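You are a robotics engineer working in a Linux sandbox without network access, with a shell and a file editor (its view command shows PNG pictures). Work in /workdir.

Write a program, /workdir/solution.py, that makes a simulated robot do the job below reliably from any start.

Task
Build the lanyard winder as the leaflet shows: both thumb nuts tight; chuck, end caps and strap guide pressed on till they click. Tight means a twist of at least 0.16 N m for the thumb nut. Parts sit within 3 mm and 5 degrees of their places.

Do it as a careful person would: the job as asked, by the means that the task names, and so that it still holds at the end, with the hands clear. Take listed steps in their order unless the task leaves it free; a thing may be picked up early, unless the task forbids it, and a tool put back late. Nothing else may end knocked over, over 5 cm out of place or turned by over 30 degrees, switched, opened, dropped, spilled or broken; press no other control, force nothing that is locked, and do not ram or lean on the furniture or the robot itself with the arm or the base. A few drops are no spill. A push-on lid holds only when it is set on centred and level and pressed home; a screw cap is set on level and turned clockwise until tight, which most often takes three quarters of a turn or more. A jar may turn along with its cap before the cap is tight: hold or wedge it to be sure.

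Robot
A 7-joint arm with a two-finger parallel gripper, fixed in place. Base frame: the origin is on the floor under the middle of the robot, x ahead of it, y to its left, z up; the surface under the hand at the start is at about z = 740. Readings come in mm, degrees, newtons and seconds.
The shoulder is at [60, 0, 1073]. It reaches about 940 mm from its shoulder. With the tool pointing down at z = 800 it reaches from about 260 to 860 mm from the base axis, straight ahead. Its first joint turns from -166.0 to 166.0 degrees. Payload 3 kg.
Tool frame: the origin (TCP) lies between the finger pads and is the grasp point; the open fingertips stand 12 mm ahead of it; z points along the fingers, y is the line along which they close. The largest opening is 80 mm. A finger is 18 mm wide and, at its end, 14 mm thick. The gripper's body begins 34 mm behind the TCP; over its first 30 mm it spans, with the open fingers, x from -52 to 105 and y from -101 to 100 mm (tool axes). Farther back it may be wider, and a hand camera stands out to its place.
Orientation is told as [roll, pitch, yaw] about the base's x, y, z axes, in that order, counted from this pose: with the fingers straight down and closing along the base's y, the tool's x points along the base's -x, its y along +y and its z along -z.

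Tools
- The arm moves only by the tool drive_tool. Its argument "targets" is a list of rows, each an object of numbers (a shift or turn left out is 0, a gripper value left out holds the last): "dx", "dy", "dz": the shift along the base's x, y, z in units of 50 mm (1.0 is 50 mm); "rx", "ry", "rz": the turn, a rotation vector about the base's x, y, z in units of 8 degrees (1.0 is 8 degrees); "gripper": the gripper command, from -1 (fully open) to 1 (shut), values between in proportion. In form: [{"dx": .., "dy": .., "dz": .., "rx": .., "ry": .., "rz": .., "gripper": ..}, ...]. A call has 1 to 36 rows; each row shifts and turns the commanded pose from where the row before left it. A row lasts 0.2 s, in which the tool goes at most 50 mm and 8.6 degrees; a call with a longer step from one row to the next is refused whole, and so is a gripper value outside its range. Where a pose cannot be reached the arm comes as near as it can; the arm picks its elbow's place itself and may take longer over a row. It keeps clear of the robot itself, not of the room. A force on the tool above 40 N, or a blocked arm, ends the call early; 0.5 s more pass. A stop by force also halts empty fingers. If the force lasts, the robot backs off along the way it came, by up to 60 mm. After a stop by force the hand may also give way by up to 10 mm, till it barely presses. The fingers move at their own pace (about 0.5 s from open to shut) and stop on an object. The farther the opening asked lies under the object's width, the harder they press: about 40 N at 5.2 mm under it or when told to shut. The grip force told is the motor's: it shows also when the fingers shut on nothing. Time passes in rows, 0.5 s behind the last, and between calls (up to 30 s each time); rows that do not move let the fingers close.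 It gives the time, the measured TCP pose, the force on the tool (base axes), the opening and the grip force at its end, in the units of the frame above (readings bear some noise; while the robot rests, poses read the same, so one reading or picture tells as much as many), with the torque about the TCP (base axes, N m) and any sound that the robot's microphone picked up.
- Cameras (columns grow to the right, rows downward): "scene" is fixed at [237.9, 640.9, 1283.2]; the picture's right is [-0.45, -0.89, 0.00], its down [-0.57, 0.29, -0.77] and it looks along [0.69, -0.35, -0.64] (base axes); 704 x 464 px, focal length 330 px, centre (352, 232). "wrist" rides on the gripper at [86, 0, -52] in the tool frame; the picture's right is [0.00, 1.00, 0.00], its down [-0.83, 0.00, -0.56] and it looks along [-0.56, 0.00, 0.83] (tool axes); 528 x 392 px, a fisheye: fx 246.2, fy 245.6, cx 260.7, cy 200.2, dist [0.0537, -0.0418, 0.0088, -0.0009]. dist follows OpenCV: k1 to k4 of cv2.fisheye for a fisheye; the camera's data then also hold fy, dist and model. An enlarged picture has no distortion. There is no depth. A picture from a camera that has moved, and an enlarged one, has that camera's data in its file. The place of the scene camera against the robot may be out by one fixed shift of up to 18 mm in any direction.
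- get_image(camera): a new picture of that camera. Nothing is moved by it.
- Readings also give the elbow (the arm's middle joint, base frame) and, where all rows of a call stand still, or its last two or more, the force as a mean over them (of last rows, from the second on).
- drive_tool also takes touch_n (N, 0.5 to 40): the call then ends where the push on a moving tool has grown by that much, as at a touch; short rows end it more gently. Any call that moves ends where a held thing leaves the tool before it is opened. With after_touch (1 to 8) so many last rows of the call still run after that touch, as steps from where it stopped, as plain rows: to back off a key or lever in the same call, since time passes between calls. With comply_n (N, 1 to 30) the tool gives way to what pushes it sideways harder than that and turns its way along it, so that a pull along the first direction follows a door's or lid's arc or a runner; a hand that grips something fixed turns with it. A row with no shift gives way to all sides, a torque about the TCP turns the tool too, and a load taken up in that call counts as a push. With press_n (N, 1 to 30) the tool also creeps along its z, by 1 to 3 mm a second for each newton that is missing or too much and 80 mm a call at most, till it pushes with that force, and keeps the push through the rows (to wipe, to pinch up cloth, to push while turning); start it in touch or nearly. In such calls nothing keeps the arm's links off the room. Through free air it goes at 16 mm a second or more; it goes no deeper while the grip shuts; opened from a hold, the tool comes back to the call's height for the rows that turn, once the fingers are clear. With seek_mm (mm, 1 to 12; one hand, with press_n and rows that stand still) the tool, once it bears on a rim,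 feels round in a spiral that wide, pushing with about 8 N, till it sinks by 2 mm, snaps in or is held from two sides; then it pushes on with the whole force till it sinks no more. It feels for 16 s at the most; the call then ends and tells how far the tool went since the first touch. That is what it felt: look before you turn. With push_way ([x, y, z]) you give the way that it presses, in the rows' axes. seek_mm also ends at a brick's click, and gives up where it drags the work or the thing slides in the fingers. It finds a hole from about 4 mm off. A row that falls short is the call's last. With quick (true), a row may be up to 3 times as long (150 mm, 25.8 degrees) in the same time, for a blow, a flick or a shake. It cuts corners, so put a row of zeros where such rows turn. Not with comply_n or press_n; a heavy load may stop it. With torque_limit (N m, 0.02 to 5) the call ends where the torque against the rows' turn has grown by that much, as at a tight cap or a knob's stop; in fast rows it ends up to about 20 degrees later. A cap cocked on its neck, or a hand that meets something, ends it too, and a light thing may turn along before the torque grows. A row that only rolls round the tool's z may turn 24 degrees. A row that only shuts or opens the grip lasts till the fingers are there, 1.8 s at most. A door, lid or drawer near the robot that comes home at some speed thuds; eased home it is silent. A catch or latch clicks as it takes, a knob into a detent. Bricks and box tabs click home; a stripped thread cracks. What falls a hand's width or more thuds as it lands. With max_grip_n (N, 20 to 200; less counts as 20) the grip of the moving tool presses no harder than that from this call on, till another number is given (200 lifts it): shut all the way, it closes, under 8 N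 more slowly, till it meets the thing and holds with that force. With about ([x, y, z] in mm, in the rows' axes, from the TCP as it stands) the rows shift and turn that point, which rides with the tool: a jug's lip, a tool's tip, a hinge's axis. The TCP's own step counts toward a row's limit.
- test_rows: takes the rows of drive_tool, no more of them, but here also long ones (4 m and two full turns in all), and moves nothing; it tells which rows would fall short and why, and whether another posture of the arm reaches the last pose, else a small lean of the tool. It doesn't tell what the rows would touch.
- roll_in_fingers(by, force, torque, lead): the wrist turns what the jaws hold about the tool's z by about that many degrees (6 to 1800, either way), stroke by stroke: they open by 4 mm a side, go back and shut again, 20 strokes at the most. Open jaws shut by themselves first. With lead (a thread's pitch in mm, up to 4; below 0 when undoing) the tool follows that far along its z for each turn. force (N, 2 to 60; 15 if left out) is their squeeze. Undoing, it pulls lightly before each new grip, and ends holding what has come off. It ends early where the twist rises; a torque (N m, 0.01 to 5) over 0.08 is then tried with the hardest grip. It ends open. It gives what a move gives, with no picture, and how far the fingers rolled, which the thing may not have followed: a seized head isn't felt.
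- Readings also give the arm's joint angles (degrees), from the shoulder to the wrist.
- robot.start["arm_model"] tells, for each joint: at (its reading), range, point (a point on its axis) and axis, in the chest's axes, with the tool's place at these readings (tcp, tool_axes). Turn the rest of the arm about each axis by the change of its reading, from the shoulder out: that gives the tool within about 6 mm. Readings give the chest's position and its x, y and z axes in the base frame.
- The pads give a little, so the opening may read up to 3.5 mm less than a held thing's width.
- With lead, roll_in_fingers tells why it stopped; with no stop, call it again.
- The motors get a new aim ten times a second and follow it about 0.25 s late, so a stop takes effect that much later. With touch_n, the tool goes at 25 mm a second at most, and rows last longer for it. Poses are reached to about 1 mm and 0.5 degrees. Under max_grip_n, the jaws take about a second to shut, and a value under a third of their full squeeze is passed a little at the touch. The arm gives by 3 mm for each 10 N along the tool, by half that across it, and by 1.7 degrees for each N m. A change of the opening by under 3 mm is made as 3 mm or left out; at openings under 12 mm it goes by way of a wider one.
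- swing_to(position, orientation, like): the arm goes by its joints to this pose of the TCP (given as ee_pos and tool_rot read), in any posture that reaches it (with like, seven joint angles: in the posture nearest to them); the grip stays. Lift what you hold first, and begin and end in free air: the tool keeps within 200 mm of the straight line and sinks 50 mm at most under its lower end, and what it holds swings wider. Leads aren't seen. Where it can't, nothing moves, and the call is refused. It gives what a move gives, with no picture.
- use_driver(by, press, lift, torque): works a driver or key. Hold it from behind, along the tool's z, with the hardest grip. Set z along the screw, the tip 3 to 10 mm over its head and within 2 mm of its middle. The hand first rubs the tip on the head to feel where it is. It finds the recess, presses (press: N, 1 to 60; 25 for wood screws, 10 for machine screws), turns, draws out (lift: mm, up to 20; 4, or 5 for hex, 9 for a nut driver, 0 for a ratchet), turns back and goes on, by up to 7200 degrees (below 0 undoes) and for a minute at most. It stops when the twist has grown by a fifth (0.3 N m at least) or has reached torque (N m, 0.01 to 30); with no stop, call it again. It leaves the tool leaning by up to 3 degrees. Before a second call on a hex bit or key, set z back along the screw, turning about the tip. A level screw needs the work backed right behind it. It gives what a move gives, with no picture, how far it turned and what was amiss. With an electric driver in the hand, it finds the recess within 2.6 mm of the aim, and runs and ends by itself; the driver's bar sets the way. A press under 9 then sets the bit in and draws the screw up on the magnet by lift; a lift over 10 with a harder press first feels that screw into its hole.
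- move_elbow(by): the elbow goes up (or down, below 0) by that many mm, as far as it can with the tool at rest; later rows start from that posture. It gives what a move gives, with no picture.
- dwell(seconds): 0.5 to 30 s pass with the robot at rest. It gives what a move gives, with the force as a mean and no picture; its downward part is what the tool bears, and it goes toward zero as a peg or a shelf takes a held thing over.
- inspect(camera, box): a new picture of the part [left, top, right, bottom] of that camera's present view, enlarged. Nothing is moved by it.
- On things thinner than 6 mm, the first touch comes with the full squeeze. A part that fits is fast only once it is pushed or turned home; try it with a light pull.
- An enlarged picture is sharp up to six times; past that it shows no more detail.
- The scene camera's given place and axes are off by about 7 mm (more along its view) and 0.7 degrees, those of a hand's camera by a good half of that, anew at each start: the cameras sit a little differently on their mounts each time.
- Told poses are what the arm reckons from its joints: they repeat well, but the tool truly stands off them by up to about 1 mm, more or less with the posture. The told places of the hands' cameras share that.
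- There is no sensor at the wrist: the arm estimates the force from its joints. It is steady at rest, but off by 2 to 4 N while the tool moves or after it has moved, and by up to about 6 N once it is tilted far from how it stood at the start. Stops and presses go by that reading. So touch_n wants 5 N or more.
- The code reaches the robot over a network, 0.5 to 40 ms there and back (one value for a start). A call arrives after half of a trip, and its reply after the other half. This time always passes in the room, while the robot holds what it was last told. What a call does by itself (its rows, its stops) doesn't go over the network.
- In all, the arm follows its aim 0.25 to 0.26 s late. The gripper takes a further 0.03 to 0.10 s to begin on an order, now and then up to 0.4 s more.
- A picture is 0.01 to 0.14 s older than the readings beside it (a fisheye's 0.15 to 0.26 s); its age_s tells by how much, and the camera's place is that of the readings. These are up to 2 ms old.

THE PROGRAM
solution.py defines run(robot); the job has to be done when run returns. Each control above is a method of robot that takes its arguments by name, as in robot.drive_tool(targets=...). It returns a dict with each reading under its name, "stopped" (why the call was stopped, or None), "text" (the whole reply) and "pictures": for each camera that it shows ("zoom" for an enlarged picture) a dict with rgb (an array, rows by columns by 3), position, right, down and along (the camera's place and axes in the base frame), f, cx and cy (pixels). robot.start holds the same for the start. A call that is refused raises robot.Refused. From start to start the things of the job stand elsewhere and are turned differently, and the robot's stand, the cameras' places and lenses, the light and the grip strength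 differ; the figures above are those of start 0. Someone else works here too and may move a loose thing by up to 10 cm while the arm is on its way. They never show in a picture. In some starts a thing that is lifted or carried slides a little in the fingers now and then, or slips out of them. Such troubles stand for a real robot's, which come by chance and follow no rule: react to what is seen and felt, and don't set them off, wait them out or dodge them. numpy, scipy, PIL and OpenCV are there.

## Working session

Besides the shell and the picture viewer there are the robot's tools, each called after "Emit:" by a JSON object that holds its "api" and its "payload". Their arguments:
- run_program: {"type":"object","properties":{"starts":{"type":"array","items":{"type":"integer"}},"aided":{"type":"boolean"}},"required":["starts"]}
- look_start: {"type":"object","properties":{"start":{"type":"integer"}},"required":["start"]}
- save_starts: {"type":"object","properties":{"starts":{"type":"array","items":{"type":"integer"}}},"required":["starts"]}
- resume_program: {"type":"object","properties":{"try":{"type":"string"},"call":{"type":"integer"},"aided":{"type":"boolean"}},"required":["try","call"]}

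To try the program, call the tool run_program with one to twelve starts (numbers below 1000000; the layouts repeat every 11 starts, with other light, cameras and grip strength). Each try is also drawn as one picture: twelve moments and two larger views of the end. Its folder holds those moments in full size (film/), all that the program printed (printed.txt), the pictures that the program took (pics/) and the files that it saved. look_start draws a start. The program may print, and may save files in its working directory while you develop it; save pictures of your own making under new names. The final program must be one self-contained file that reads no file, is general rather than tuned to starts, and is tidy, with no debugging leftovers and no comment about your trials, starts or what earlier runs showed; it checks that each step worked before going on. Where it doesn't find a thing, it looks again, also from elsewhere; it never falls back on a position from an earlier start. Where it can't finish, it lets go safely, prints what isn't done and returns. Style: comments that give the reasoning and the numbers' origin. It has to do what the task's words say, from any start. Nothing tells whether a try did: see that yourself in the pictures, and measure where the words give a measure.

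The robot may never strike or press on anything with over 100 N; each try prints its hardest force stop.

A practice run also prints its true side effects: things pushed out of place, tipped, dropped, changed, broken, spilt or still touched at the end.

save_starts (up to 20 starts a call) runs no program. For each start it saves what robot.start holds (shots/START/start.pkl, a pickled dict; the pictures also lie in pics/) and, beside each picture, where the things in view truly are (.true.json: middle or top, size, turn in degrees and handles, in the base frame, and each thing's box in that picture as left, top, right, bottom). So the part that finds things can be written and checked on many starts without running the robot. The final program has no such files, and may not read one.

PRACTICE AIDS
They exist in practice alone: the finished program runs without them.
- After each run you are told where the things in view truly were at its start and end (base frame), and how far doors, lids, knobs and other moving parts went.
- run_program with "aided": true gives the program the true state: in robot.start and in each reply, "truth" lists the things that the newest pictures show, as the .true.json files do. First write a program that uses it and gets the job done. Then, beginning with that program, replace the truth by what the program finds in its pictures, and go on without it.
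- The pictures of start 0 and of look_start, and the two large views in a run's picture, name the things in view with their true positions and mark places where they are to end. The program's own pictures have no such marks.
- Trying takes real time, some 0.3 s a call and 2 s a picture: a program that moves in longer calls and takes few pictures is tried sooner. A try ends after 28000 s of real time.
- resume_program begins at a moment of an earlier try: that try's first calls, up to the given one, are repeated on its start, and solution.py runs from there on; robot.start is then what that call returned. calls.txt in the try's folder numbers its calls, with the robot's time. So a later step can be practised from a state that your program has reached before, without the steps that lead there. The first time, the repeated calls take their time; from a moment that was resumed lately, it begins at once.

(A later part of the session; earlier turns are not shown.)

```bash
cd /workdir && sed -n 1,290p src/80_job.py
```

```text
# ---------------------------------------------------------------- the job

TRIES = 8


class Job:
    """Looks, fetches and fits, and checks each step before the next."""

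    def __init__(self, robot):
        self.arm = Arm(robot)
        self.scene = Scene(self.arm.shoulder)
        self.held = None  # The part in the fingers, with its pose in the tool's frame.
        self.width = 0.0
        self.tried = None  # The last step whose part has been brought over its post.

    # ------------------------------------------------ getting about

    def boxes(self):
        boxes = hand_boxes(self.arm.opening)
        return np.concatenate([boxes, boxes_round(self.held.kind, self.held.pose)]) if self.held else boxes

    def check_hold(self):
        """The pads give by up to 3.5 mm; jaws that have shut further have lost the part."""
        if self.held and self.arm.opening < self.width - 4.5:
            part, self.held = self.held, None
            place = self.scene.surface_under(apply(self.arm.pose @ part.pose, part.kind.middle))
            self.scene.loose.append(Part(part.kind, part.kind.resting(place, 0)))
            raise Slipped(f'the {part.kind.name} left the fingers')

    def travel(self, goal):
        """Goes to a pose in free air by a way that has been checked for room."""
        legs = route(self.scene, self.arm.pose, goal, self.boxes())
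        if legs is None:
            raise Setback('there is no clear way')
        for end, step in legs:
            if end[2, 3] < self.arm.height - 20:
                self.arm.raise_elbow()
            arrived = self.arm.move(end, step)
            self.check_hold()
            if not arrived or np.linalg.norm(difference(self.arm.pose, end)[0]) > 12:
                raise Setback(f'the arm was held up ({self.arm.reply["stopped"]})')

    def lift(self, height):
        """Straight up, and gently at first, since the hand may be close to things."""
        start = self.arm.aim
        self.arm.drive([raised(start, rise) for rise in (2, 5, *np.arange(10, height, 10), height) if rise <= height])
        self.check_hold()

    # ------------------------------------------------ looking

    def survey(self):
        """Finds the plate, the leaflet, the table's ends and the parts, and calibrates the camera."""
        arm, scene = self.arm, self.scene
        self.find_plate()
        # The leaflet, 270 mm high, stands behind the plate; this pose is 350 mm up and in front of both.
        back = scene.plate @ turn(z=180 * (scene.plate[:2, 1] @ (scene.plate[:2, 3] - arm.shoulder[:2]) < 0))
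        arm.move(tool_pose(apply(back, (0, -150, 350)), heading(back[:, 1])), 40)
        arm.rest()
        wide, whole = arm.look(), arm.enlarge(apply(back, (0, 0, 30)), 240)
        scene.plate = fit_plate(whole, PLATE, scene.plate)[0]
        scene.leaflet = search_pose(wide, [LEAFLET_RULES], back @ shift(y=190),
                                    [(200, 7), (110, 5), None, None, None, (20, 2)], axes=back, blur=1.5)[0]
        scene.ends = [self.find_end(wide, back @ turn(z=side) @ shift(x=600), 250, 15) for side in (0, 180)]
        # Views from both sides and from above tell the camera's true mount from the plate's place.
        views = [whole]
        for x, yaw, lean in ((-40, 40, 0), (100, 40, 0), (60, 0, 28), (100, -40, 0), (-40, -40, 0)):
            point = apply(scene.plate, (x, 0, 50))
            pose = aimed_at(point, 290, heading(back[:, 1]) + yaw, lean)
            if scene.clearance([pose], self.boxes())[0] > 20:
                self.travel(pose)
                arm.rest()
                views.append(arm.enlarge(point, 90))
        arm.mount, scene.plate, agreement = calibrate(views, scene.plate)
        if agreement < 0.55:
            raise Setback('the pictures of the plate do not agree')
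        scene.leaflet = search_pose(whole, [LEAFLET_RULES], scene.leaflet,
                                    [(12, 1), (12, 1), None, None, None, (2.5, 0.25)], axes=back, blur=1)[0]
        for side in (0, 1):
            frame = back @ shift(y=-20) @ turn(z=180 * side)
            self.travel(aimed_at(apply(frame, (270, 0, 0)), 480, heading(back[:, 1]), 14))
            arm.rest()
            scene.ends[side] = self.find_end(arm.look(), scene.ends[side], 40, 3)
            for x in (130, 430):
                self.take_in(arm.enlarge(apply(frame, (x, 0, 0)), 250))

    def find_plate(self):
        """Looks for the plate from high up, straight ahead and then to either side."""
        arm, finds = self.arm, []
        arm.grip(80)
        arm.move(moved_to(arm.pose, (*arm.pose[:2, 3], TABLE + 380)), 30)
        for yaw in (0, -45, 45):
            arm.move(turn(z=yaw) @ tool_pose((380, 0, TABLE + 380), 0), 40)
            arm.rest()
            finds.append(find_plate(arm.look(), TABLE))
            if finds[-1][1] > 0.65:
                break
        self.scene.plate, share = max(finds, key=lambda find: find[1])
        if share < 0.25:
            raise Setback('the plate is not in sight')

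    def check_plate(self):
        """Makes sure that the winder stands where it stood; if it doesn't, finds it anew."""
        arm, scene = self.arm, self.scene
        middle = apply(scene.plate, (0, 0, 30))
        if not self.go_to_see(middle, 400):
            return
        view = arm.enlarge(middle, 260)
        if winder_in(view, scene, (0, 0), [])[1] < 0.3:
            plate, agreement = fit_plate(view, scene.winder, find_plate(arm.look(), scene.table)[0])
            if agreement > 0.4:
                for part in scene.mounted:
                    part.put(plate @ inverse(scene.plate) @ part.pose)
                scene.plate = plate

    @staticmethod
    def find_end(view, guess, slack, swing):
        return search_pose(view, [TABLE_END], guess, [(slack, 2.5), None, None, None, None, (swing, 0.5)],
                           axes=guess, blur=0.8)[0]

    def take_in(self, view):
        """Brings the list of loose parts up to date with a picture; gives those that it shows."""
        sighting = Sighting(view, self.scene, self.held)
        found = sighting.parts()
        unseen = [part for part in self.scene.loose if part.kind in self.scene.unmounted() and not sighting.shows(part)]
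        for part in found[:]:
            # A part cut by the picture's rim or half hidden is known better from before.
            for twin in [old for old in unseen if np.linalg.norm(old.middle - part.middle) < 8 + old.kind.radius]:
                if twin.score > part.score and not sighting.shows(part):
                    found.remove(part)
                    break
                unseen.remove(twin)
        self.scene.loose = unseen + found
        return found

    def go_to_see(self, point, distance, variant=0):
        """Brings the camera to rest where it sees a point; tells whether there is such a place."""
        for pose in viewpoints(self.scene, point, distance, self.boxes(), variant):
            if route(self.scene, self.arm.pose, pose, self.boxes()) is not None:
                self.travel(pose)
                self.arm.rest()
                return True
        return False

    def look_at(self, point, radius=130, variant=0):
        """Goes to look at what lies round a point; gives the parts seen."""
        return self.take_in(self.arm.enlarge(point, radius)) if self.go_to_see(point, 2.2 * radius, variant) else []

    def find(self, kind, passed_over):
        """A loose part of this kind, just seen: where one was last seen, near there, or anywhere on the table."""
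        scene = self.scene

        def known():
            parts = [part for part in scene.loose if part.kind is kind
                     and all(np.linalg.norm(part.middle - point) > 8 for point in passed_over)]
            return sorted(parts, key=lambda part: (part.score < 0.95, np.linalg.norm(part.middle - self.arm.pose[:3, 3])))

        last = [part.middle for part in known()][:1]
        sweep = [(point, 190, variant) for point in last for variant in (1, 2)]
        sweep += [(apply(scene.plate, (x, y, 0)), 200, variant) for variant in (0, 1)
                  for y, way in ((-170, 1), (110, -1)) for x in (-450, -225, 0, 225, 450)[::way]]
        for spot in [None] + sweep:
            if spot:
                self.look_at(*spot)
            for variant in range(4):
                if not known():
                    break
                aim = known()[0]
                seen = self.look_at(aim.middle, variant=variant)
                if aim in scene.loose:
                    scene.loose.remove(aim)
                near = [part for part in known() if part in seen and np.linalg.norm(part.middle - aim.middle) < 70]
                if near:
                    return min(near, key=lambda part: np.linalg.norm(part.middle - aim.middle))
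        return None

    # ------------------------------------------------ fetching

    def pick(self, part, grasp):
        """Takes a part, unless a last close look shows that it lies otherwise; tells whether it is held."""
        arm, scene, kind = self.arm, self.scene, part.kind
        scene.shunned.append(grasp.tool)
        arm.grip(grasp.opening)
        self.travel(hover_over(part, grasp))
        arm.rest()
        view = arm.enlarge(part.middle, np.hypot(kind.radius, kind.height / 2) + 16)
        pose, edges, _ = max(attitudes(view, scene, kind, part.middle, 6), key=lambda fit: fit[1] - fit[2])
        # From this close a part's edges agree by 0.55 or more, and chance edges by 0.35 at most.
        if edges < 0.42:
            raise Setback(f'the {kind.name} is no longer where it was seen')
        # The grasp follows the part; it turns with it only where flat faces or the crank's handle matter.
        swing = 0.0
        if not part.upright and tilt_of(part.pose) < 160:
            swing = wrap(heading(pose[:, 2]) - heading(part.pose[:, 2]), 360 / (1 + kind.either_way))
        elif kind in (CRANK, CHUCK, GUIDE):
            swing = wrap(heading(pose[:, 0]) - heading(part.pose[:, 0]), kind.period)
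        if abs(swing) > 8 or abs(tilt_of(pose) - tilt_of(part.pose)) > 20:
            part.put(pose)
            scene.shunned.pop()
            return False
        change = shift(*apply(pose, kind.middle)) @ turn(z=swing) @ shift(*-part.middle)
        part.put(pose if kind.teeth and part.upright else change @ part.pose)
        tool = change @ grasp.tool
        if not (arm.move(raised(tool, hover_over(part, grasp)[2, 3] - tool[2, 3] - 4), 4, touch_n=10)
                and arm.move(raised(tool, 5), 4, touch_n=10)):
            raise Setback(f'the hand met something on its way to the {kind.name}')
        if not arm.feel(tool):
            arm.move(raised(arm.pose, 1), 1)
        arm.close()
        if not -4.5 < arm.opening - grasp.width < 2 or arm.reply['gripper_force'] < 15:
            arm.grip(grasp.opening)
            raise Setback(f'the jaws did not close on the {kind.name}')
        scene.loose.remove(part)
        scene.shunned.clear()
        # The hand stands up to 1 mm off its aim; the jaws draw the part along only in their own direction.
        off = apply(inverse(tool), arm.pose[:3, 3]) * [1, 0, 1]
        self.held, self.width = Part(kind, gripped(part, tool @ shift(*off))), grasp.width
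        self.lift(hover_over(part, grasp)[2, 3] - tool[2, 3] + 10)
        return True

    def see_held(self, view):
        """Fits the held part's pose anew, since it may have slid or swung between the pads; gives its agreement."""
        kind, pose = self.held.kind, view.tool @ self.held.pose
        pivot, fits = apply(inverse(self.held.pose), (0, 0, 0)), []
        # A shift along the line of sight hardly shows, so the freer guesses have to fit clearly better.
        for across, along, swing, handicap in ((0, 0, 0, 0), (0, 12, 24, 0.05), (12, 12, 24, 0.1)):
            guess = search_pose(view, kind.solids, pose, [(across, 1), None, (along, 1), None, (swing, 3), None],
                                (), pivot, view.tool, blur=3)[0]
            if kind.teeth:
                guess = spin_gear(view, kind, guess, [], anew=False)
            spread = (0.4 + across / 8, 0.4, 0.25 + along / 8, 0.3, 0.7 + swing / 8, 0.3 + 6 * bool(kind.teeth))
            found, agreement = fit_pose([view], kind.shapes, guess, spread, (), pivot, view.tool)
            fits.append((agreement - handicap, agreement, found))
        _, agreement, pose = max(fits, key=lambda fit: fit[0])
        self.held.put(inverse(view.tool) @ pose)
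        return agreement

    def put_down(self, drop, rest, opening):
        """Sets the held part on the table, by feel, and lets go."""
        arm, scene, kind = self.arm, self.scene, self.held.kind
        self.travel(raised(drop, 30) @ inverse(self.held.pose))
        arm.rest()
        self.see_held(arm.enlarge(apply(arm.pose, self.held.middle), kind.radius + kind.height / 2 + 10))
        tool = clear_of(drop @ inverse(self.held.pose), scene.table - 1, self.width)
        arm.move(raised(tool, 6), 5, touch_n=10) and arm.feel(raised(tool, -1.5), 5)
        self.check_hold()
        self.held = None
        arm.grip(opening)
        scene.loose.append(Part(kind, rest, 1.0))
        self.lift(max(scene.loose[-1].top + 28 - arm.height, 20))

    def drag(self, part, touch, way):
        """Draws a part along the table, with the shut fingertips on its top."""
        arm = self.arm
        self.scene.shunned.append(touch.tool)
        arm.grip(0, 20)
        self.travel(hover_over(part, touch))
        if not arm.feel(raised(touch.tool, -10), 5):
            # The arm gives by 2 to 5 mm for each 10 N, so this presses with 6 to 13 N.
            arm.move(raised(arm.aim, -3), 1.5)
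            arm.move(shift(*way) @ arm.aim, 2.5, touch_n=20)
            part.put(shift(*way) @ part.pose)
        self.lift(30)

    def fetch(self, step):
        """Ends holding an upright part of the step's kind so that it can go on to its post."""
        passed_over, part = [], None
        for _ in range(10):
            part = part or self.find(step.kind, passed_over)
            if part is None:
                self.scene.shunned.clear()
                raise Setback(f'no {step.kind.name} can be found or reached')
            grasp = plan(self.scene, part, step)
            if grasp is None:
                dragging = plan_to_drag(self.scene, part)
                if dragging:
                    self.drag(part, *dragging)
                else:
                    passed_over.append(part.middle)
            elif not self.pick(part, grasp):
                continue
            elif grasp.drop is None:
                return
            else:
                self.put_down(grasp.drop, grasp.rest, grasp.opening)
            part = None
        raise Setback(f'the {step.kind.name} would not come to hand')

    def set_aside(self):
        """Puts the held part down on a free place, in the resting attitude nearest to its own."""
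        part = Part(self.held.kind, self.arm.pose @ self.held.pose)
```

```bash
cd /workdir && sed -n 290,540p src/80_job.py; cat dev/h.py dev/inj.py
```

```text
        part = Part(self.held.kind, self.arm.pose @ self.held.pose)
        tilt = tilt_of(part.pose)
        rest = min(part.kind.tilts, key=lambda other: abs(other - tilt))
        righting = turn(*unit(np.cross([0, 0, 1], part.pose[:3, 2])) * (rest - tilt))
        grasp = Grasp(self.arm.pose, self.width, min(self.width + 14, 80))
        grasp.drop = grasp.rest = grounded(part, righting)
        if plan_to_set_down(self.scene, part, [grasp], lambda pose: True) is None:
            raise Setback(f'there is no place to put the {part.kind.name} down')
        self.put_down(grasp.drop, grasp.rest, grasp.opening)

    # ------------------------------------------------ fitting

    def line_up(self, step):
        """Brings the held part to just over its post, from one picture of both; gives its seat."""
        arm, kind = self.arm, step.kind
        for _ in range(3):
            before = self.held.pose
            seat = best_seat(self.scene, step, before, self.width + 8)[0]
            if seat is None:
                raise Setback(f'the {kind.name} is held so that it cannot go on')
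            self.travel(raised(seat, step.rise + 14) @ inverse(before))
            arm.rest()
            view = arm.enlarge(apply(seat, (0, 0, step.rise + 8)), kind.radius + 45)
            self.check_hold()
            if self.see_held(view) < 0.28:
                raise Setback(f'the {kind.name} is not seen in the fingers')
            if np.linalg.norm(np.r_[difference(before, self.held.pose)]) < 4:
                break
        else:
            raise Setback(f'the {kind.name} keeps sliding in the fingers')
        plate, agreement = winder_in(view, self.scene, step.post, [(kind.solids, view.tool @ self.held.pose)])
        if agreement < 0.3:
            raise Setback('the winder is not where it was')
        seat = plate @ inverse(self.scene.plate) @ seat
        for height in (8, 3):
            if not arm.move(raised(seat, step.rise + height) @ inverse(self.held.pose), 2, touch_n=8):
                raise Setback(f'the {kind.name} met something over its post')
        return seat

    def slide_on(self, step, seat):
        """Lowers the held part on to its post till it is home, or at its thread or its catch."""
        arm, kind = self.arm, step.kind
        home = (seat @ inverse(self.held.pose))[2, 3]
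        # The thread takes the nut 8 mm over its seat, and a catch holds a part 1 to 2 mm over it.
        near = 9.5 if kind is NUT else 3.5 if kind in PUSH_FITS else 1.5
        for force, twist in ((8, 1), (8, -2), (14, 3), (20, -4)):
            arm.feel(raised(arm.aim, home - 2 - arm.height), 7)
            self.check_hold()
            short = arm.height - home
            if short < near:
                return
            if kind in (WHITE, BLUE) and short < 11:
                # Tooth stands on tooth: try a fifth of the pitch further, to either side in turn.
                axis = arm.aim @ self.held.pose
                arm.move(raised(axis, 2) @ turn(z=twist * kind.period / 5) @ inverse(self.held.pose), 3)
            else:
                arm.seek(force)
                self.check_hold()
                if arm.height - home < near:
                    return
        if arm.height - home > step.rise - 3.5:
            raise Setback(f'the {kind.name} does not find its post')

    def push(self, forces):
        """Pushes straight down, harder each time, till a snap is heard; ends with the load taken off."""
        arm = self.arm
        for force in (*forces, 12):
            # The push that overcomes the catch may stop a millimetre short, so a light one follows it.
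            snapped = arm.snapped
            force = 12 if snapped else force
            # The arm gives by 5 mm for each 10 N at this reach. A stop takes the load off by itself.
            goal = raised(arm.aim, -4 - force / 2)
            if arm.feel(goal, force):
                arm.aim = goal
                arm.move(arm.pose, 5)
            if snapped:
                break

    def withdraw(self, step):
        """Lifts the hand till the fingertips, or what they hold, clear the post and the part on it."""
        top = max(step.entry, step.foot + step.kind.height) + self.scene.table
        lowest = Part(step.kind, self.arm.pose @ self.held.pose).bottom if self.held else self.arm.height - 13
        self.lift(max(top + 15 - lowest, 5))

    def put_on(self, step):
        """Puts the held part on its post, pushes it home if it has a catch, and lets go."""
        arm, kind = self.arm, step.kind
        self.tried = step
        seat = self.line_up(step)
        arm.snapped = False
        try:
            self.slide_on(step, seat)
            if kind in PUSH_FITS:
                self.push((14, 22, 29))
            self.held = None
        finally:
            if self.held is None:
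                arm.grip(self.width + 8 + 5 * (kind is ROLLER))
            self.withdraw(step)

    def see_mounted(self, step):
        """The part's pose on its post and its height over its seat; None if three looks don't show it there."""
        arm, kind = self.arm, step.kind
        point = apply(self.scene.plate, (*step.post, step.foot + kind.height / 2))
        for variant in range(3):
            if variant == 0 and np.linalg.norm(arm.pose[:3, 3] - point) < 70:
                arm.grip(max(arm.opening, 50))
                arm.rest()
            elif not self.go_to_see(point, 200, variant):
                continue
            pose, above, agreement = seen_on_post(arm.enlarge(point, kind.radius + 40), self.scene, step)
            # A part that is there agrees by 0.55 or more, a bare post by 0.2 at most.
            if agreement > 0.36:
                return pose, above
        return None

    def come_down_to(self, step, tool):
        """Brings the empty hand to a pose on the step's post from straight above; tells whether the way was free."""
        top = self.scene.table + max(step.entry, step.foot + step.kind.height) + 10 * (step.kind is NUT)
        self.travel(raised(tool, max(top + 22 - tool[2, 3], 5)))
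        return self.arm.move(tool, 3, touch_n=8)

    def press_down(self, step, pose):
        """Presses on a part's top with the fingertips, harder than the pads can hold it; tells whether it got to."""
        arm, kind = self.arm, step.kind
        opening = 0 if kind in PUSH_FITS else 10 if kind is ROLLER else 14
        tool = best_turn(self.scene, step, tool_pose(apply(pose, (0, 0, kind.height + 12.2)), heading(pose[:, 0])),
                         hand_boxes(opening))
        if tool is None:
            raise Setback(f'there is no room to press on the {kind.name}')
        arm.grip(opening)
        if not self.come_down_to(step, raised(tool, 5)):
            return False
        # No catch takes more than about 25 N, so a part that has borne 36 N without a sound was home already.
        arm.snapped = False
        arm.feel(raised(tool, -3))
        self.push((20, 30, 36) if kind in PUSH_FITS else (25,))
        return True

    def tighten(self, step, pose, above):
        """Screws down a nut that stands `above` mm over its seat; tells whether the twist rose to TWIST."""
        arm = self.arm
        # Held 17 mm over its foot, the fingers' wider part passes over the crank's handle. Their tips
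        # don't, so the strokes keep to a third of a turn that has room for the open jaws.
        home = tool_pose(apply(pose, (0, 0, 17 - above)), heading(self.scene.plate[:, 0]))
        start = best_turn(self.scene, step, home, hand_boxes(46, 29.5), STROKE)
        if start is None:
            raise Setback('there is no room to turn the thumb nut')
        arm.grip(42)
        if not self.come_down_to(step, raised(start, above)):
            return False
        stops = 0
        for _ in range(round((above + 5) / LEAD * 360 / STROKE)):
            reply = arm.note(arm.robot.roll_in_fingers(by=STROKE, force=20, torque=TWIST, lead=LEAD))
            # One stop may be a false alarm; a tight nut stops the next stroke too.
            stops = stops + 1 if 'rose to the torque' in reply['text'] else 0
            if stops == 2:
                return True
            above = max(above - LEAD * reply['fingers rolled'] / 360, -0.5)
            # The stroke has centred the hand on the nut.
            start = moved_to(start, (*arm.pose[:2, 3], start[2, 3]))
            arm.roll_back(wrap(heading(start[:, 0]) - heading(arm.aim[:, 0]) - 90) + 90)
            arm.move(raised(start, above), 5)
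        return False

    def fit(self, step):
        """Gets a part on to its post, makes it fast, and checks in a picture that it sits at its place."""
        kind = step.kind
        # After a setback over the post, the part may have come down on it all the same.
        if self.tried is not step or self.see_mounted(step) is None:
            self.fetch(step)
            self.put_on(step)
        fast = self.arm.snapped if kind in PUSH_FITS else kind is not NUT
        for remedies_left in (3, 2, 1, 0):
            seen = self.see_mounted(step)
            if seen is None:
                raise Setback(f'the {kind.name} is not on its post')
            pose, above = seen
            # The picture gives the height to 0.8 mm, and 3 mm are allowed.
            if fast and above < 2.2:
                self.scene.mounted.append(Part(kind, raised(pose, -above)))
                self.scene.winder += [solid.placed(*step.post, step.foot) for solid in kind.solids]
                self.arm.snapped = False
                return
            if remedies_left:
                fast = self.tighten(step, pose, above) if kind is NUT else self.press_down(step, pose)
                self.withdraw(step)
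        raise Unfinished(f'the {kind.name} is on its post, but would not go home')

    # ------------------------------------------------ the whole job

    def recover(self):
        """Frees the hand after a setback and looks at what lies under it."""
        arm = self.arm
        arm.rest()
        try:
            self.check_hold()
        except Slipped:
            pass
        spot = self.scene.surface_under(arm.pose[:3, 3])
        if self.held:
            self.set_aside()
        if self.scene.off_plate(spot) < 0:
            self.check_plate()
        self.look_at(spot, 170)

    def persist(self, name, task):
        """Tries a task again and again, with a fresh look in between."""
        for attempt in range(TRIES):
            try:
                if attempt and self.scene.ends:
                    self.recover()
                return task()
            except (Setback, self.arm.robot.Refused) as trouble:
                print(f'{name}: {trouble}')
        raise Unfinished(f'{name} failed {TRIES} times')

    def leave(self):
        """Lets go of what is held, on the table if it can, and takes the hand up and away from the winder."""
        for move in (lambda: self.held and self.set_aside(),
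                     lambda: self.scene.ends and self.travel(
                         tool_pose(apply(self.scene.plate, (0, -140, 260)), heading(self.scene.plate[:, 1])))):
            try:
                move()
            except (Setback, self.arm.robot.Refused) as trouble:
                print(f'on leaving: {trouble}')
        self.arm.grip(80)


def run(robot):
    job = Job(robot)
    try:
        job.persist('the first look round', job.survey)
        for step in STEPS:
            job.persist(step.name, lambda: job.fit(step))
    except Unfinished as trouble:
        print(f'Stopped: {trouble}. Not done:', '; '.join(step.name for step in STEPS[len(job.scene.mounted):]))
    else:
        print('The winder is built: all parts are seen on their seats, the nuts are tight and the push fits have clicked.')
    job.leave()


# ================================================================ DEV HARNESS
import pickle, base64, time, os, re, traceback
np.set_printoptions(precision=2, suppress=True, linewidth=170)
LOG = open('log.txt', 'w')
def log(*a):
    print(*a, file=LOG, flush=True)
SKIP = ('clock', 'ee_pos', 'tool_rot', 'wrist_force', 'ft_torque', 'gripper_width', 'gripper_force', 'joint angles', 'elbow', 'chest', 'truth')
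class Spy:
    def __init__(self, robot, n=0):
        self.robot, self.start, self.Refused, self.n = robot, robot.start, robot.Refused, n
        self.truth = None
    def __getattr__(self, name):
        f = getattr(self.robot, name)
        def call(**k):
            t = time.time()
            try: r = f(**k)
            except Exception as e:
                log('  REFUSED', name, e); raise
            self.n += 1
            if r.get('truth'): self.truth = r['truth']
            opts = {a: (len(b) if a == 'targets' else np.round(b, 2).tolist() if not isinstance(b, str) else b) for a, b in k.items()}
            extra = ' | '.join(l for l in r.get('text', '').split('\n') if l.strip() and not l.strip().startswith(SKIP + ('joints allow', 'mean force')) and '.png' not in l)
            if name in ('inspect', 'get_image'):
                log('  #%d %s' % (self.n, name))
                for p in r['pictures'].values(): self.picture = p
            else:
                log(re.sub(r"[,'\[\]]|targets: ", '', '  #%d %s %s t%.0f P%s R%s F%s T%s w%s/%.0f' % (self.n, name.replace('drive_tool', 'd'), str(opts).replace("'targets': ", ''), r['clock'], r['ee_pos'], r['tool_rot'], r['wrist_force'], r['ft_torque'], r['gripper_width'], r['gripper_force'])), 'STOP' if r['stopped'] else '', extra[:400], '@j', np.round(r['joint angles']).astype(int).tolist())
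            return r
        return call
def overlay(view, items, name):
    im = view.rgb[..., ::-1].copy()
    im = np.clip(im * (150 / max(np.percentile(im, 70), 40)), 0, 255).astype(np.uint8)
    for k, (solids, pose) in enumerate(items):
        o = Outline(view, solids, pose, [it for it in items if it[1] is not pose], spacing=4)
        for u, v in view.project(apply(pose, o.points)):
            if 0 <= int(v) < im.shape[0] and 0 <= int(u) < im.shape[1]: im[int(v), int(u)] = [(255, 0, 255), (0, 255, 255), (255, 255, 0)][min(k, 2)]
    cv2.imwrite('o%03d_%s.png' % (SPY.n, name), im[::-1, ::-1])
def plain(job):
    sc = job.scene
    P = lambda p: (KINDS.index(p.kind), p.pose, p.score)
    return dict(n=SPY.n, shoulder=sc.shoulder, plate=sc.plate, leaflet=sc.leaflet, tint=sc.tint, ends=sc.ends, mounted=[P(p) for p in sc.mounted],
                loose=[P(p) for p in sc.loose], held=job.held and P(job.held), width=job.width, mount=job.arm.mount, lens=LENS,
                extra={})
def keep(job, name):
    st = plain(job)
    try: pickle.dump(st, open('s_%s.pkl' % name, 'wb'))
    except Exception: st['extra'] = {}; pickle.dump(st, open('s_%s.pkl' % name, 'wb'))
    log('== state', name, 'call', SPY.n)
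def keep_view(job, name):
    st = plain(job); st['picture'] = SPY.picture; st['opening'] = job.arm.opening; st['extra'] = {}
    pickle.dump(st, open('v%03d_%s.pkl' % (SPY.n, name), 'wb'))
def spied(cls, name, before=None, after=None):
    f = getattr(cls, name)
    def g(self, *a, **k):
        if before: before(self, *a, **k)
        r = f(self, *a, **k)
        if after: after(self, r, *a, **k)
        return r
    setattr(cls, name, g)
def rel(pose): return 'uvz %s tilt %.1f yaw %.1f' % ((inverse(JOB.scene.plate) @ pose)[:3, 3], tilt_of(pose), heading((inverse(JOB.scene.plate) @ pose)[:, 0]))
VIEW = [None]
def _enl(self, r, *a, **k):
    VIEW[0] = r
    if KEEP_VIEWS: keep_view(JOB, 'z')
KEEP_VIEWS = True
spied(Arm, 'enlarge', after=_enl)
spied(Job, 'take_in', after=lambda self, r, *a: log('take_in', [(p.kind.name, p.middle.round().tolist(), round(tilt_of(p.pose)), round(p.score, 2)) for p in r]))
spied(Job, 'pick', before=lambda self, part, g: log('pick', part.kind.name, part.middle, 'lean %.0f' % (180 - tilt_of(g.tool)), 'cost %.0f' % g.cost, 'drop' if g.drop is not None else ''),
      after=lambda self, r, part, g: (overlay(VIEW[0], [(part.kind.solids + [part.kind.teeth] * bool(part.kind.teeth), part.pose)], 'pick'), log('picked', r, part.middle)))
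_see = Job.see_held
def see_held(self, view, *a):
    before = self.held.pose
    r = _see(self, view, *a)
    log('see_held', r, 'shift', difference(before, self.held.pose)[0], 'turn', difference(before, self.held.pose)[1])
    return r
Job.see_held = see_held
def begin(robot, state=None):
    global SPY, JOB, LENS
    if state is None:
        SPY = Spy(robot); LENS = dict(robot.start['pictures']['wrist']); LENS['rgb'] = np.zeros_like(LENS['rgb'][..., :1])
        JOB = Job(SPY)
        return JOB
    st = pickle.load(open(state, 'rb'))
    SPY = Spy(robot, st['n']); LENS = st['lens']
    SPY.start = dict(robot.start); SPY.start['pictures'] = {'wrist': LENS}
    SPY.start['chest position'] = st['shoulder']; SPY.start['arm_model'] = {'point': [[0, 0, 0]]}
    JOB = job = Job(SPY); sc = job.scene
    P = lambda p: Part(KINDS[p[0]], p[1], p[2])
    sc.plate, sc.leaflet, sc.tint, sc.ends = st['plate'], st['leaflet'], st['tint'], st['ends']
    sc.mounted, sc.loose = [P(p) for p in st['mounted']], [P(p) for p in st['loose']]
    sc.winder += [s.placed(*t.post, t.foot) for t in STEPS[:len(sc.mounted)] for s in t.kind.solids]
    job.held, job.width, job.arm.mount = st['held'] and P(st['held']), st['width'], st['mount']
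    job.__dict__.update(st['extra'])
    return job

_note = Arm.note
def note(self, reply, aim=None):
    r = _note(self, reply, aim)
    if aim is not None and not reply['stopped']:
        d = np.r_[difference(aim, self.pose)]
        if self.aim is self.pose: log('    aim reset', d)
        RESID.append(d)
    return r
RESID = []
Arm.note = note
def _lu(self, seat, step):
    tool = seat @ inverse(self.held.pose)
    log('lined up', step.name, rel(seat), 'home z %.1f' % tool[2, 3])
    plate = seat @ inverse(shift(*step.post, step.foot) @ turn(z=heading((inverse(self.scene.plate) @ seat)[:, 0])))
    overlay(VIEW[0], [(step.kind.shapes, VIEW[0].tool @ self.held.pose), (PLATE, plate)], 'line')
    keep(self, 'lined%d' % STEPS.index(step))
spied(Job, 'line_up', after=_lu)
_wi = winder_in
def winder_in(view, scene, post, others):
    r = _wi(view, scene, post, others)
    log('winder_in %.2f' % r[1], apply(inverse(scene.plate) @ r[0], (*post, 40)) - (*post, 40))
    return r
_so = seen_on_post
def seen_on_post(view, scene, step):
    r = _so(view, scene, step)
    log('see_mounted', rel(r[0]), 'above %.2f' % r[1], 'agree %.2f' % r[2]); overlay(VIEW[0], [(step.kind.shapes, r[0])], 'seat')
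    return r
_cal = calibrate
def calibrate(views, plate):
    r = _cal(views, plate)
    log('calibrate %d views %.2f' % (len(views), r[2]), np.r_[(inverse(TOLD_MOUNT) @ r[0])[:3, 3], rotation_vector(inverse(TOLD_MOUNT) @ r[0])])
    return r
_fpl = find_plate
def find_plate(view, table):
    r = _fpl(view, table); log('find_plate %.2f' % r[1], r[0][:2, 3]); return r
LASTFIT = [0]
_fp = fit_pose
def fit_pose(*a, **k):
    r = _fp(*a, **k); LASTFIT[0] = r[1]
    return r
spied(Job, 'fit', before=lambda self, step: log('=====', step.name, 'real %.0f cpu %.0f' % (time.time() - T0, time.process_time())))
spied(Job, 'fetch', after=lambda self, r, step: keep(self, 'held%d' % STEPS.index(step)))
spied(Job, 'fit', after=lambda self, r, step: keep(self, 'done%d' % STEPS.index(step)))
spied(Job, 'survey', after=lambda self, r: (keep(self, 'survey'), log('survey', self.scene.plate[:3, 3], [apply(inverse(self.scene.plate), e[:3, 3]) for e in self.scene.ends], len(self.scene.loose))))
T0 = time.time()
_print = print
def print(*a, **k):
    _print(*a, **k)
    if 'file' not in k:
        _print('PRINT', *a, file=LOG, flush=True)
        if VIEW[0] is not None and ':' in str(a[0]): overlay(VIEW[0], [], 'trouble')
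_Job = Job
def full(robot):
    global Job
    job = begin(robot)
    Job = lambda robot: job
    try: _run(SPY)
    except Exception: print(traceback.format_exc())
    print('real %.0f cpu %.0f' % (time.time() - T0, time.process_time()))
_run = run
run = full
def snap(name, point=None, radius=60):
    arm = JOB.arm; arm.rest()
    v = arm.enlarge(arm.pose[:3, 3] if point is None else point, radius)
    overlay(v, [(p.kind.solids, p.pose) for p in JOB.scene.mounted[::-1]], name)
    return v
# drops every part once near the plate; nuts are not tightened
import random
RNG = random.Random(); ARMED = [False]; ZONE = 30
_travel = Job.travel
def travel(self, goal):
    if not (self.held and ARMED[0] and self.scene.off_plate(goal[:3, 3]) < 0): return _travel(self, goal)
    ARMED[0] = False; arm = self.arm
    poses, at = [], arm.aim
    for end, step in route(self.scene, arm.pose, goal, self.boxes()):
        poses += glide(at, end, arm.shoulder, step); at = end
    near = [k for k, p in enumerate(poses) if self.scene.off_plate(p[:3, 3]) < ZONE and k > 1]
    k = RNG.choice(near); poses += [goal] * 3
    first = max(k - 6, 0)
    if first: arm.drive(poses[:first])
    batch = poses[first:k + 2]
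    rows = [dict(zip(('dx', 'dy', 'dz', 'rx', 'ry', 'rz'), map(float, np.r_[difference(*pair)] / [50, 50, 50, 8, 8, 8]))) for pair in zip([arm.aim] + batch, batch)]
    rows[-3]['gripper'] = 1 - min(self.width + 5, 80) / 40
    arm.note(arm.robot.drive_tool(targets=rows), batch[-1]); arm.grip(0)
    print('INJECT', self.held.kind.name, apply(inverse(self.scene.plate) @ poses[k] @ self.held.pose, (0, 0, 0)).round(), 'row %d of %d' % (k, len(poses) - 3))
    keep(self, 'drop%d' % len(self.scene.mounted))
    self.check_hold()
Job.travel = travel
def tighten(self, step, pose, above):
    arm = self.arm
    step.foot += above; step.rise -= above
    return True
Job.tighten = tighten
def steps(job, first=0, last=16):
    for i, step in list(enumerate(STEPS))[first:last]:
        ARMED[0] = True; t = job.arm.reply['clock']
        try:
            job.persist(step.name, lambda: job.fit(step)); print('OK', step.name, '%.0f s' % (job.arm.reply['clock'] - t))
        except Exception as e:
            print('FAILED', step.name, e if isinstance(e, Unfinished) else traceback.format_exc())
            job.look_at(apply(job.scene.plate, (*step.post, 20)), 150); overlay(VIEW[0], [], 'FAILED')
            job.scene.mounted.append(Part(step.kind, job.scene.plate @ shift(*step.post, step.foot)))
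_persist = Job.persist
def run(robot):
    job = begin(robot); RNG.seed(int(abs(robot.start['ee_pos'][0]) * 10))
    job.survey()
    steps(job)
TRIES = 3
```

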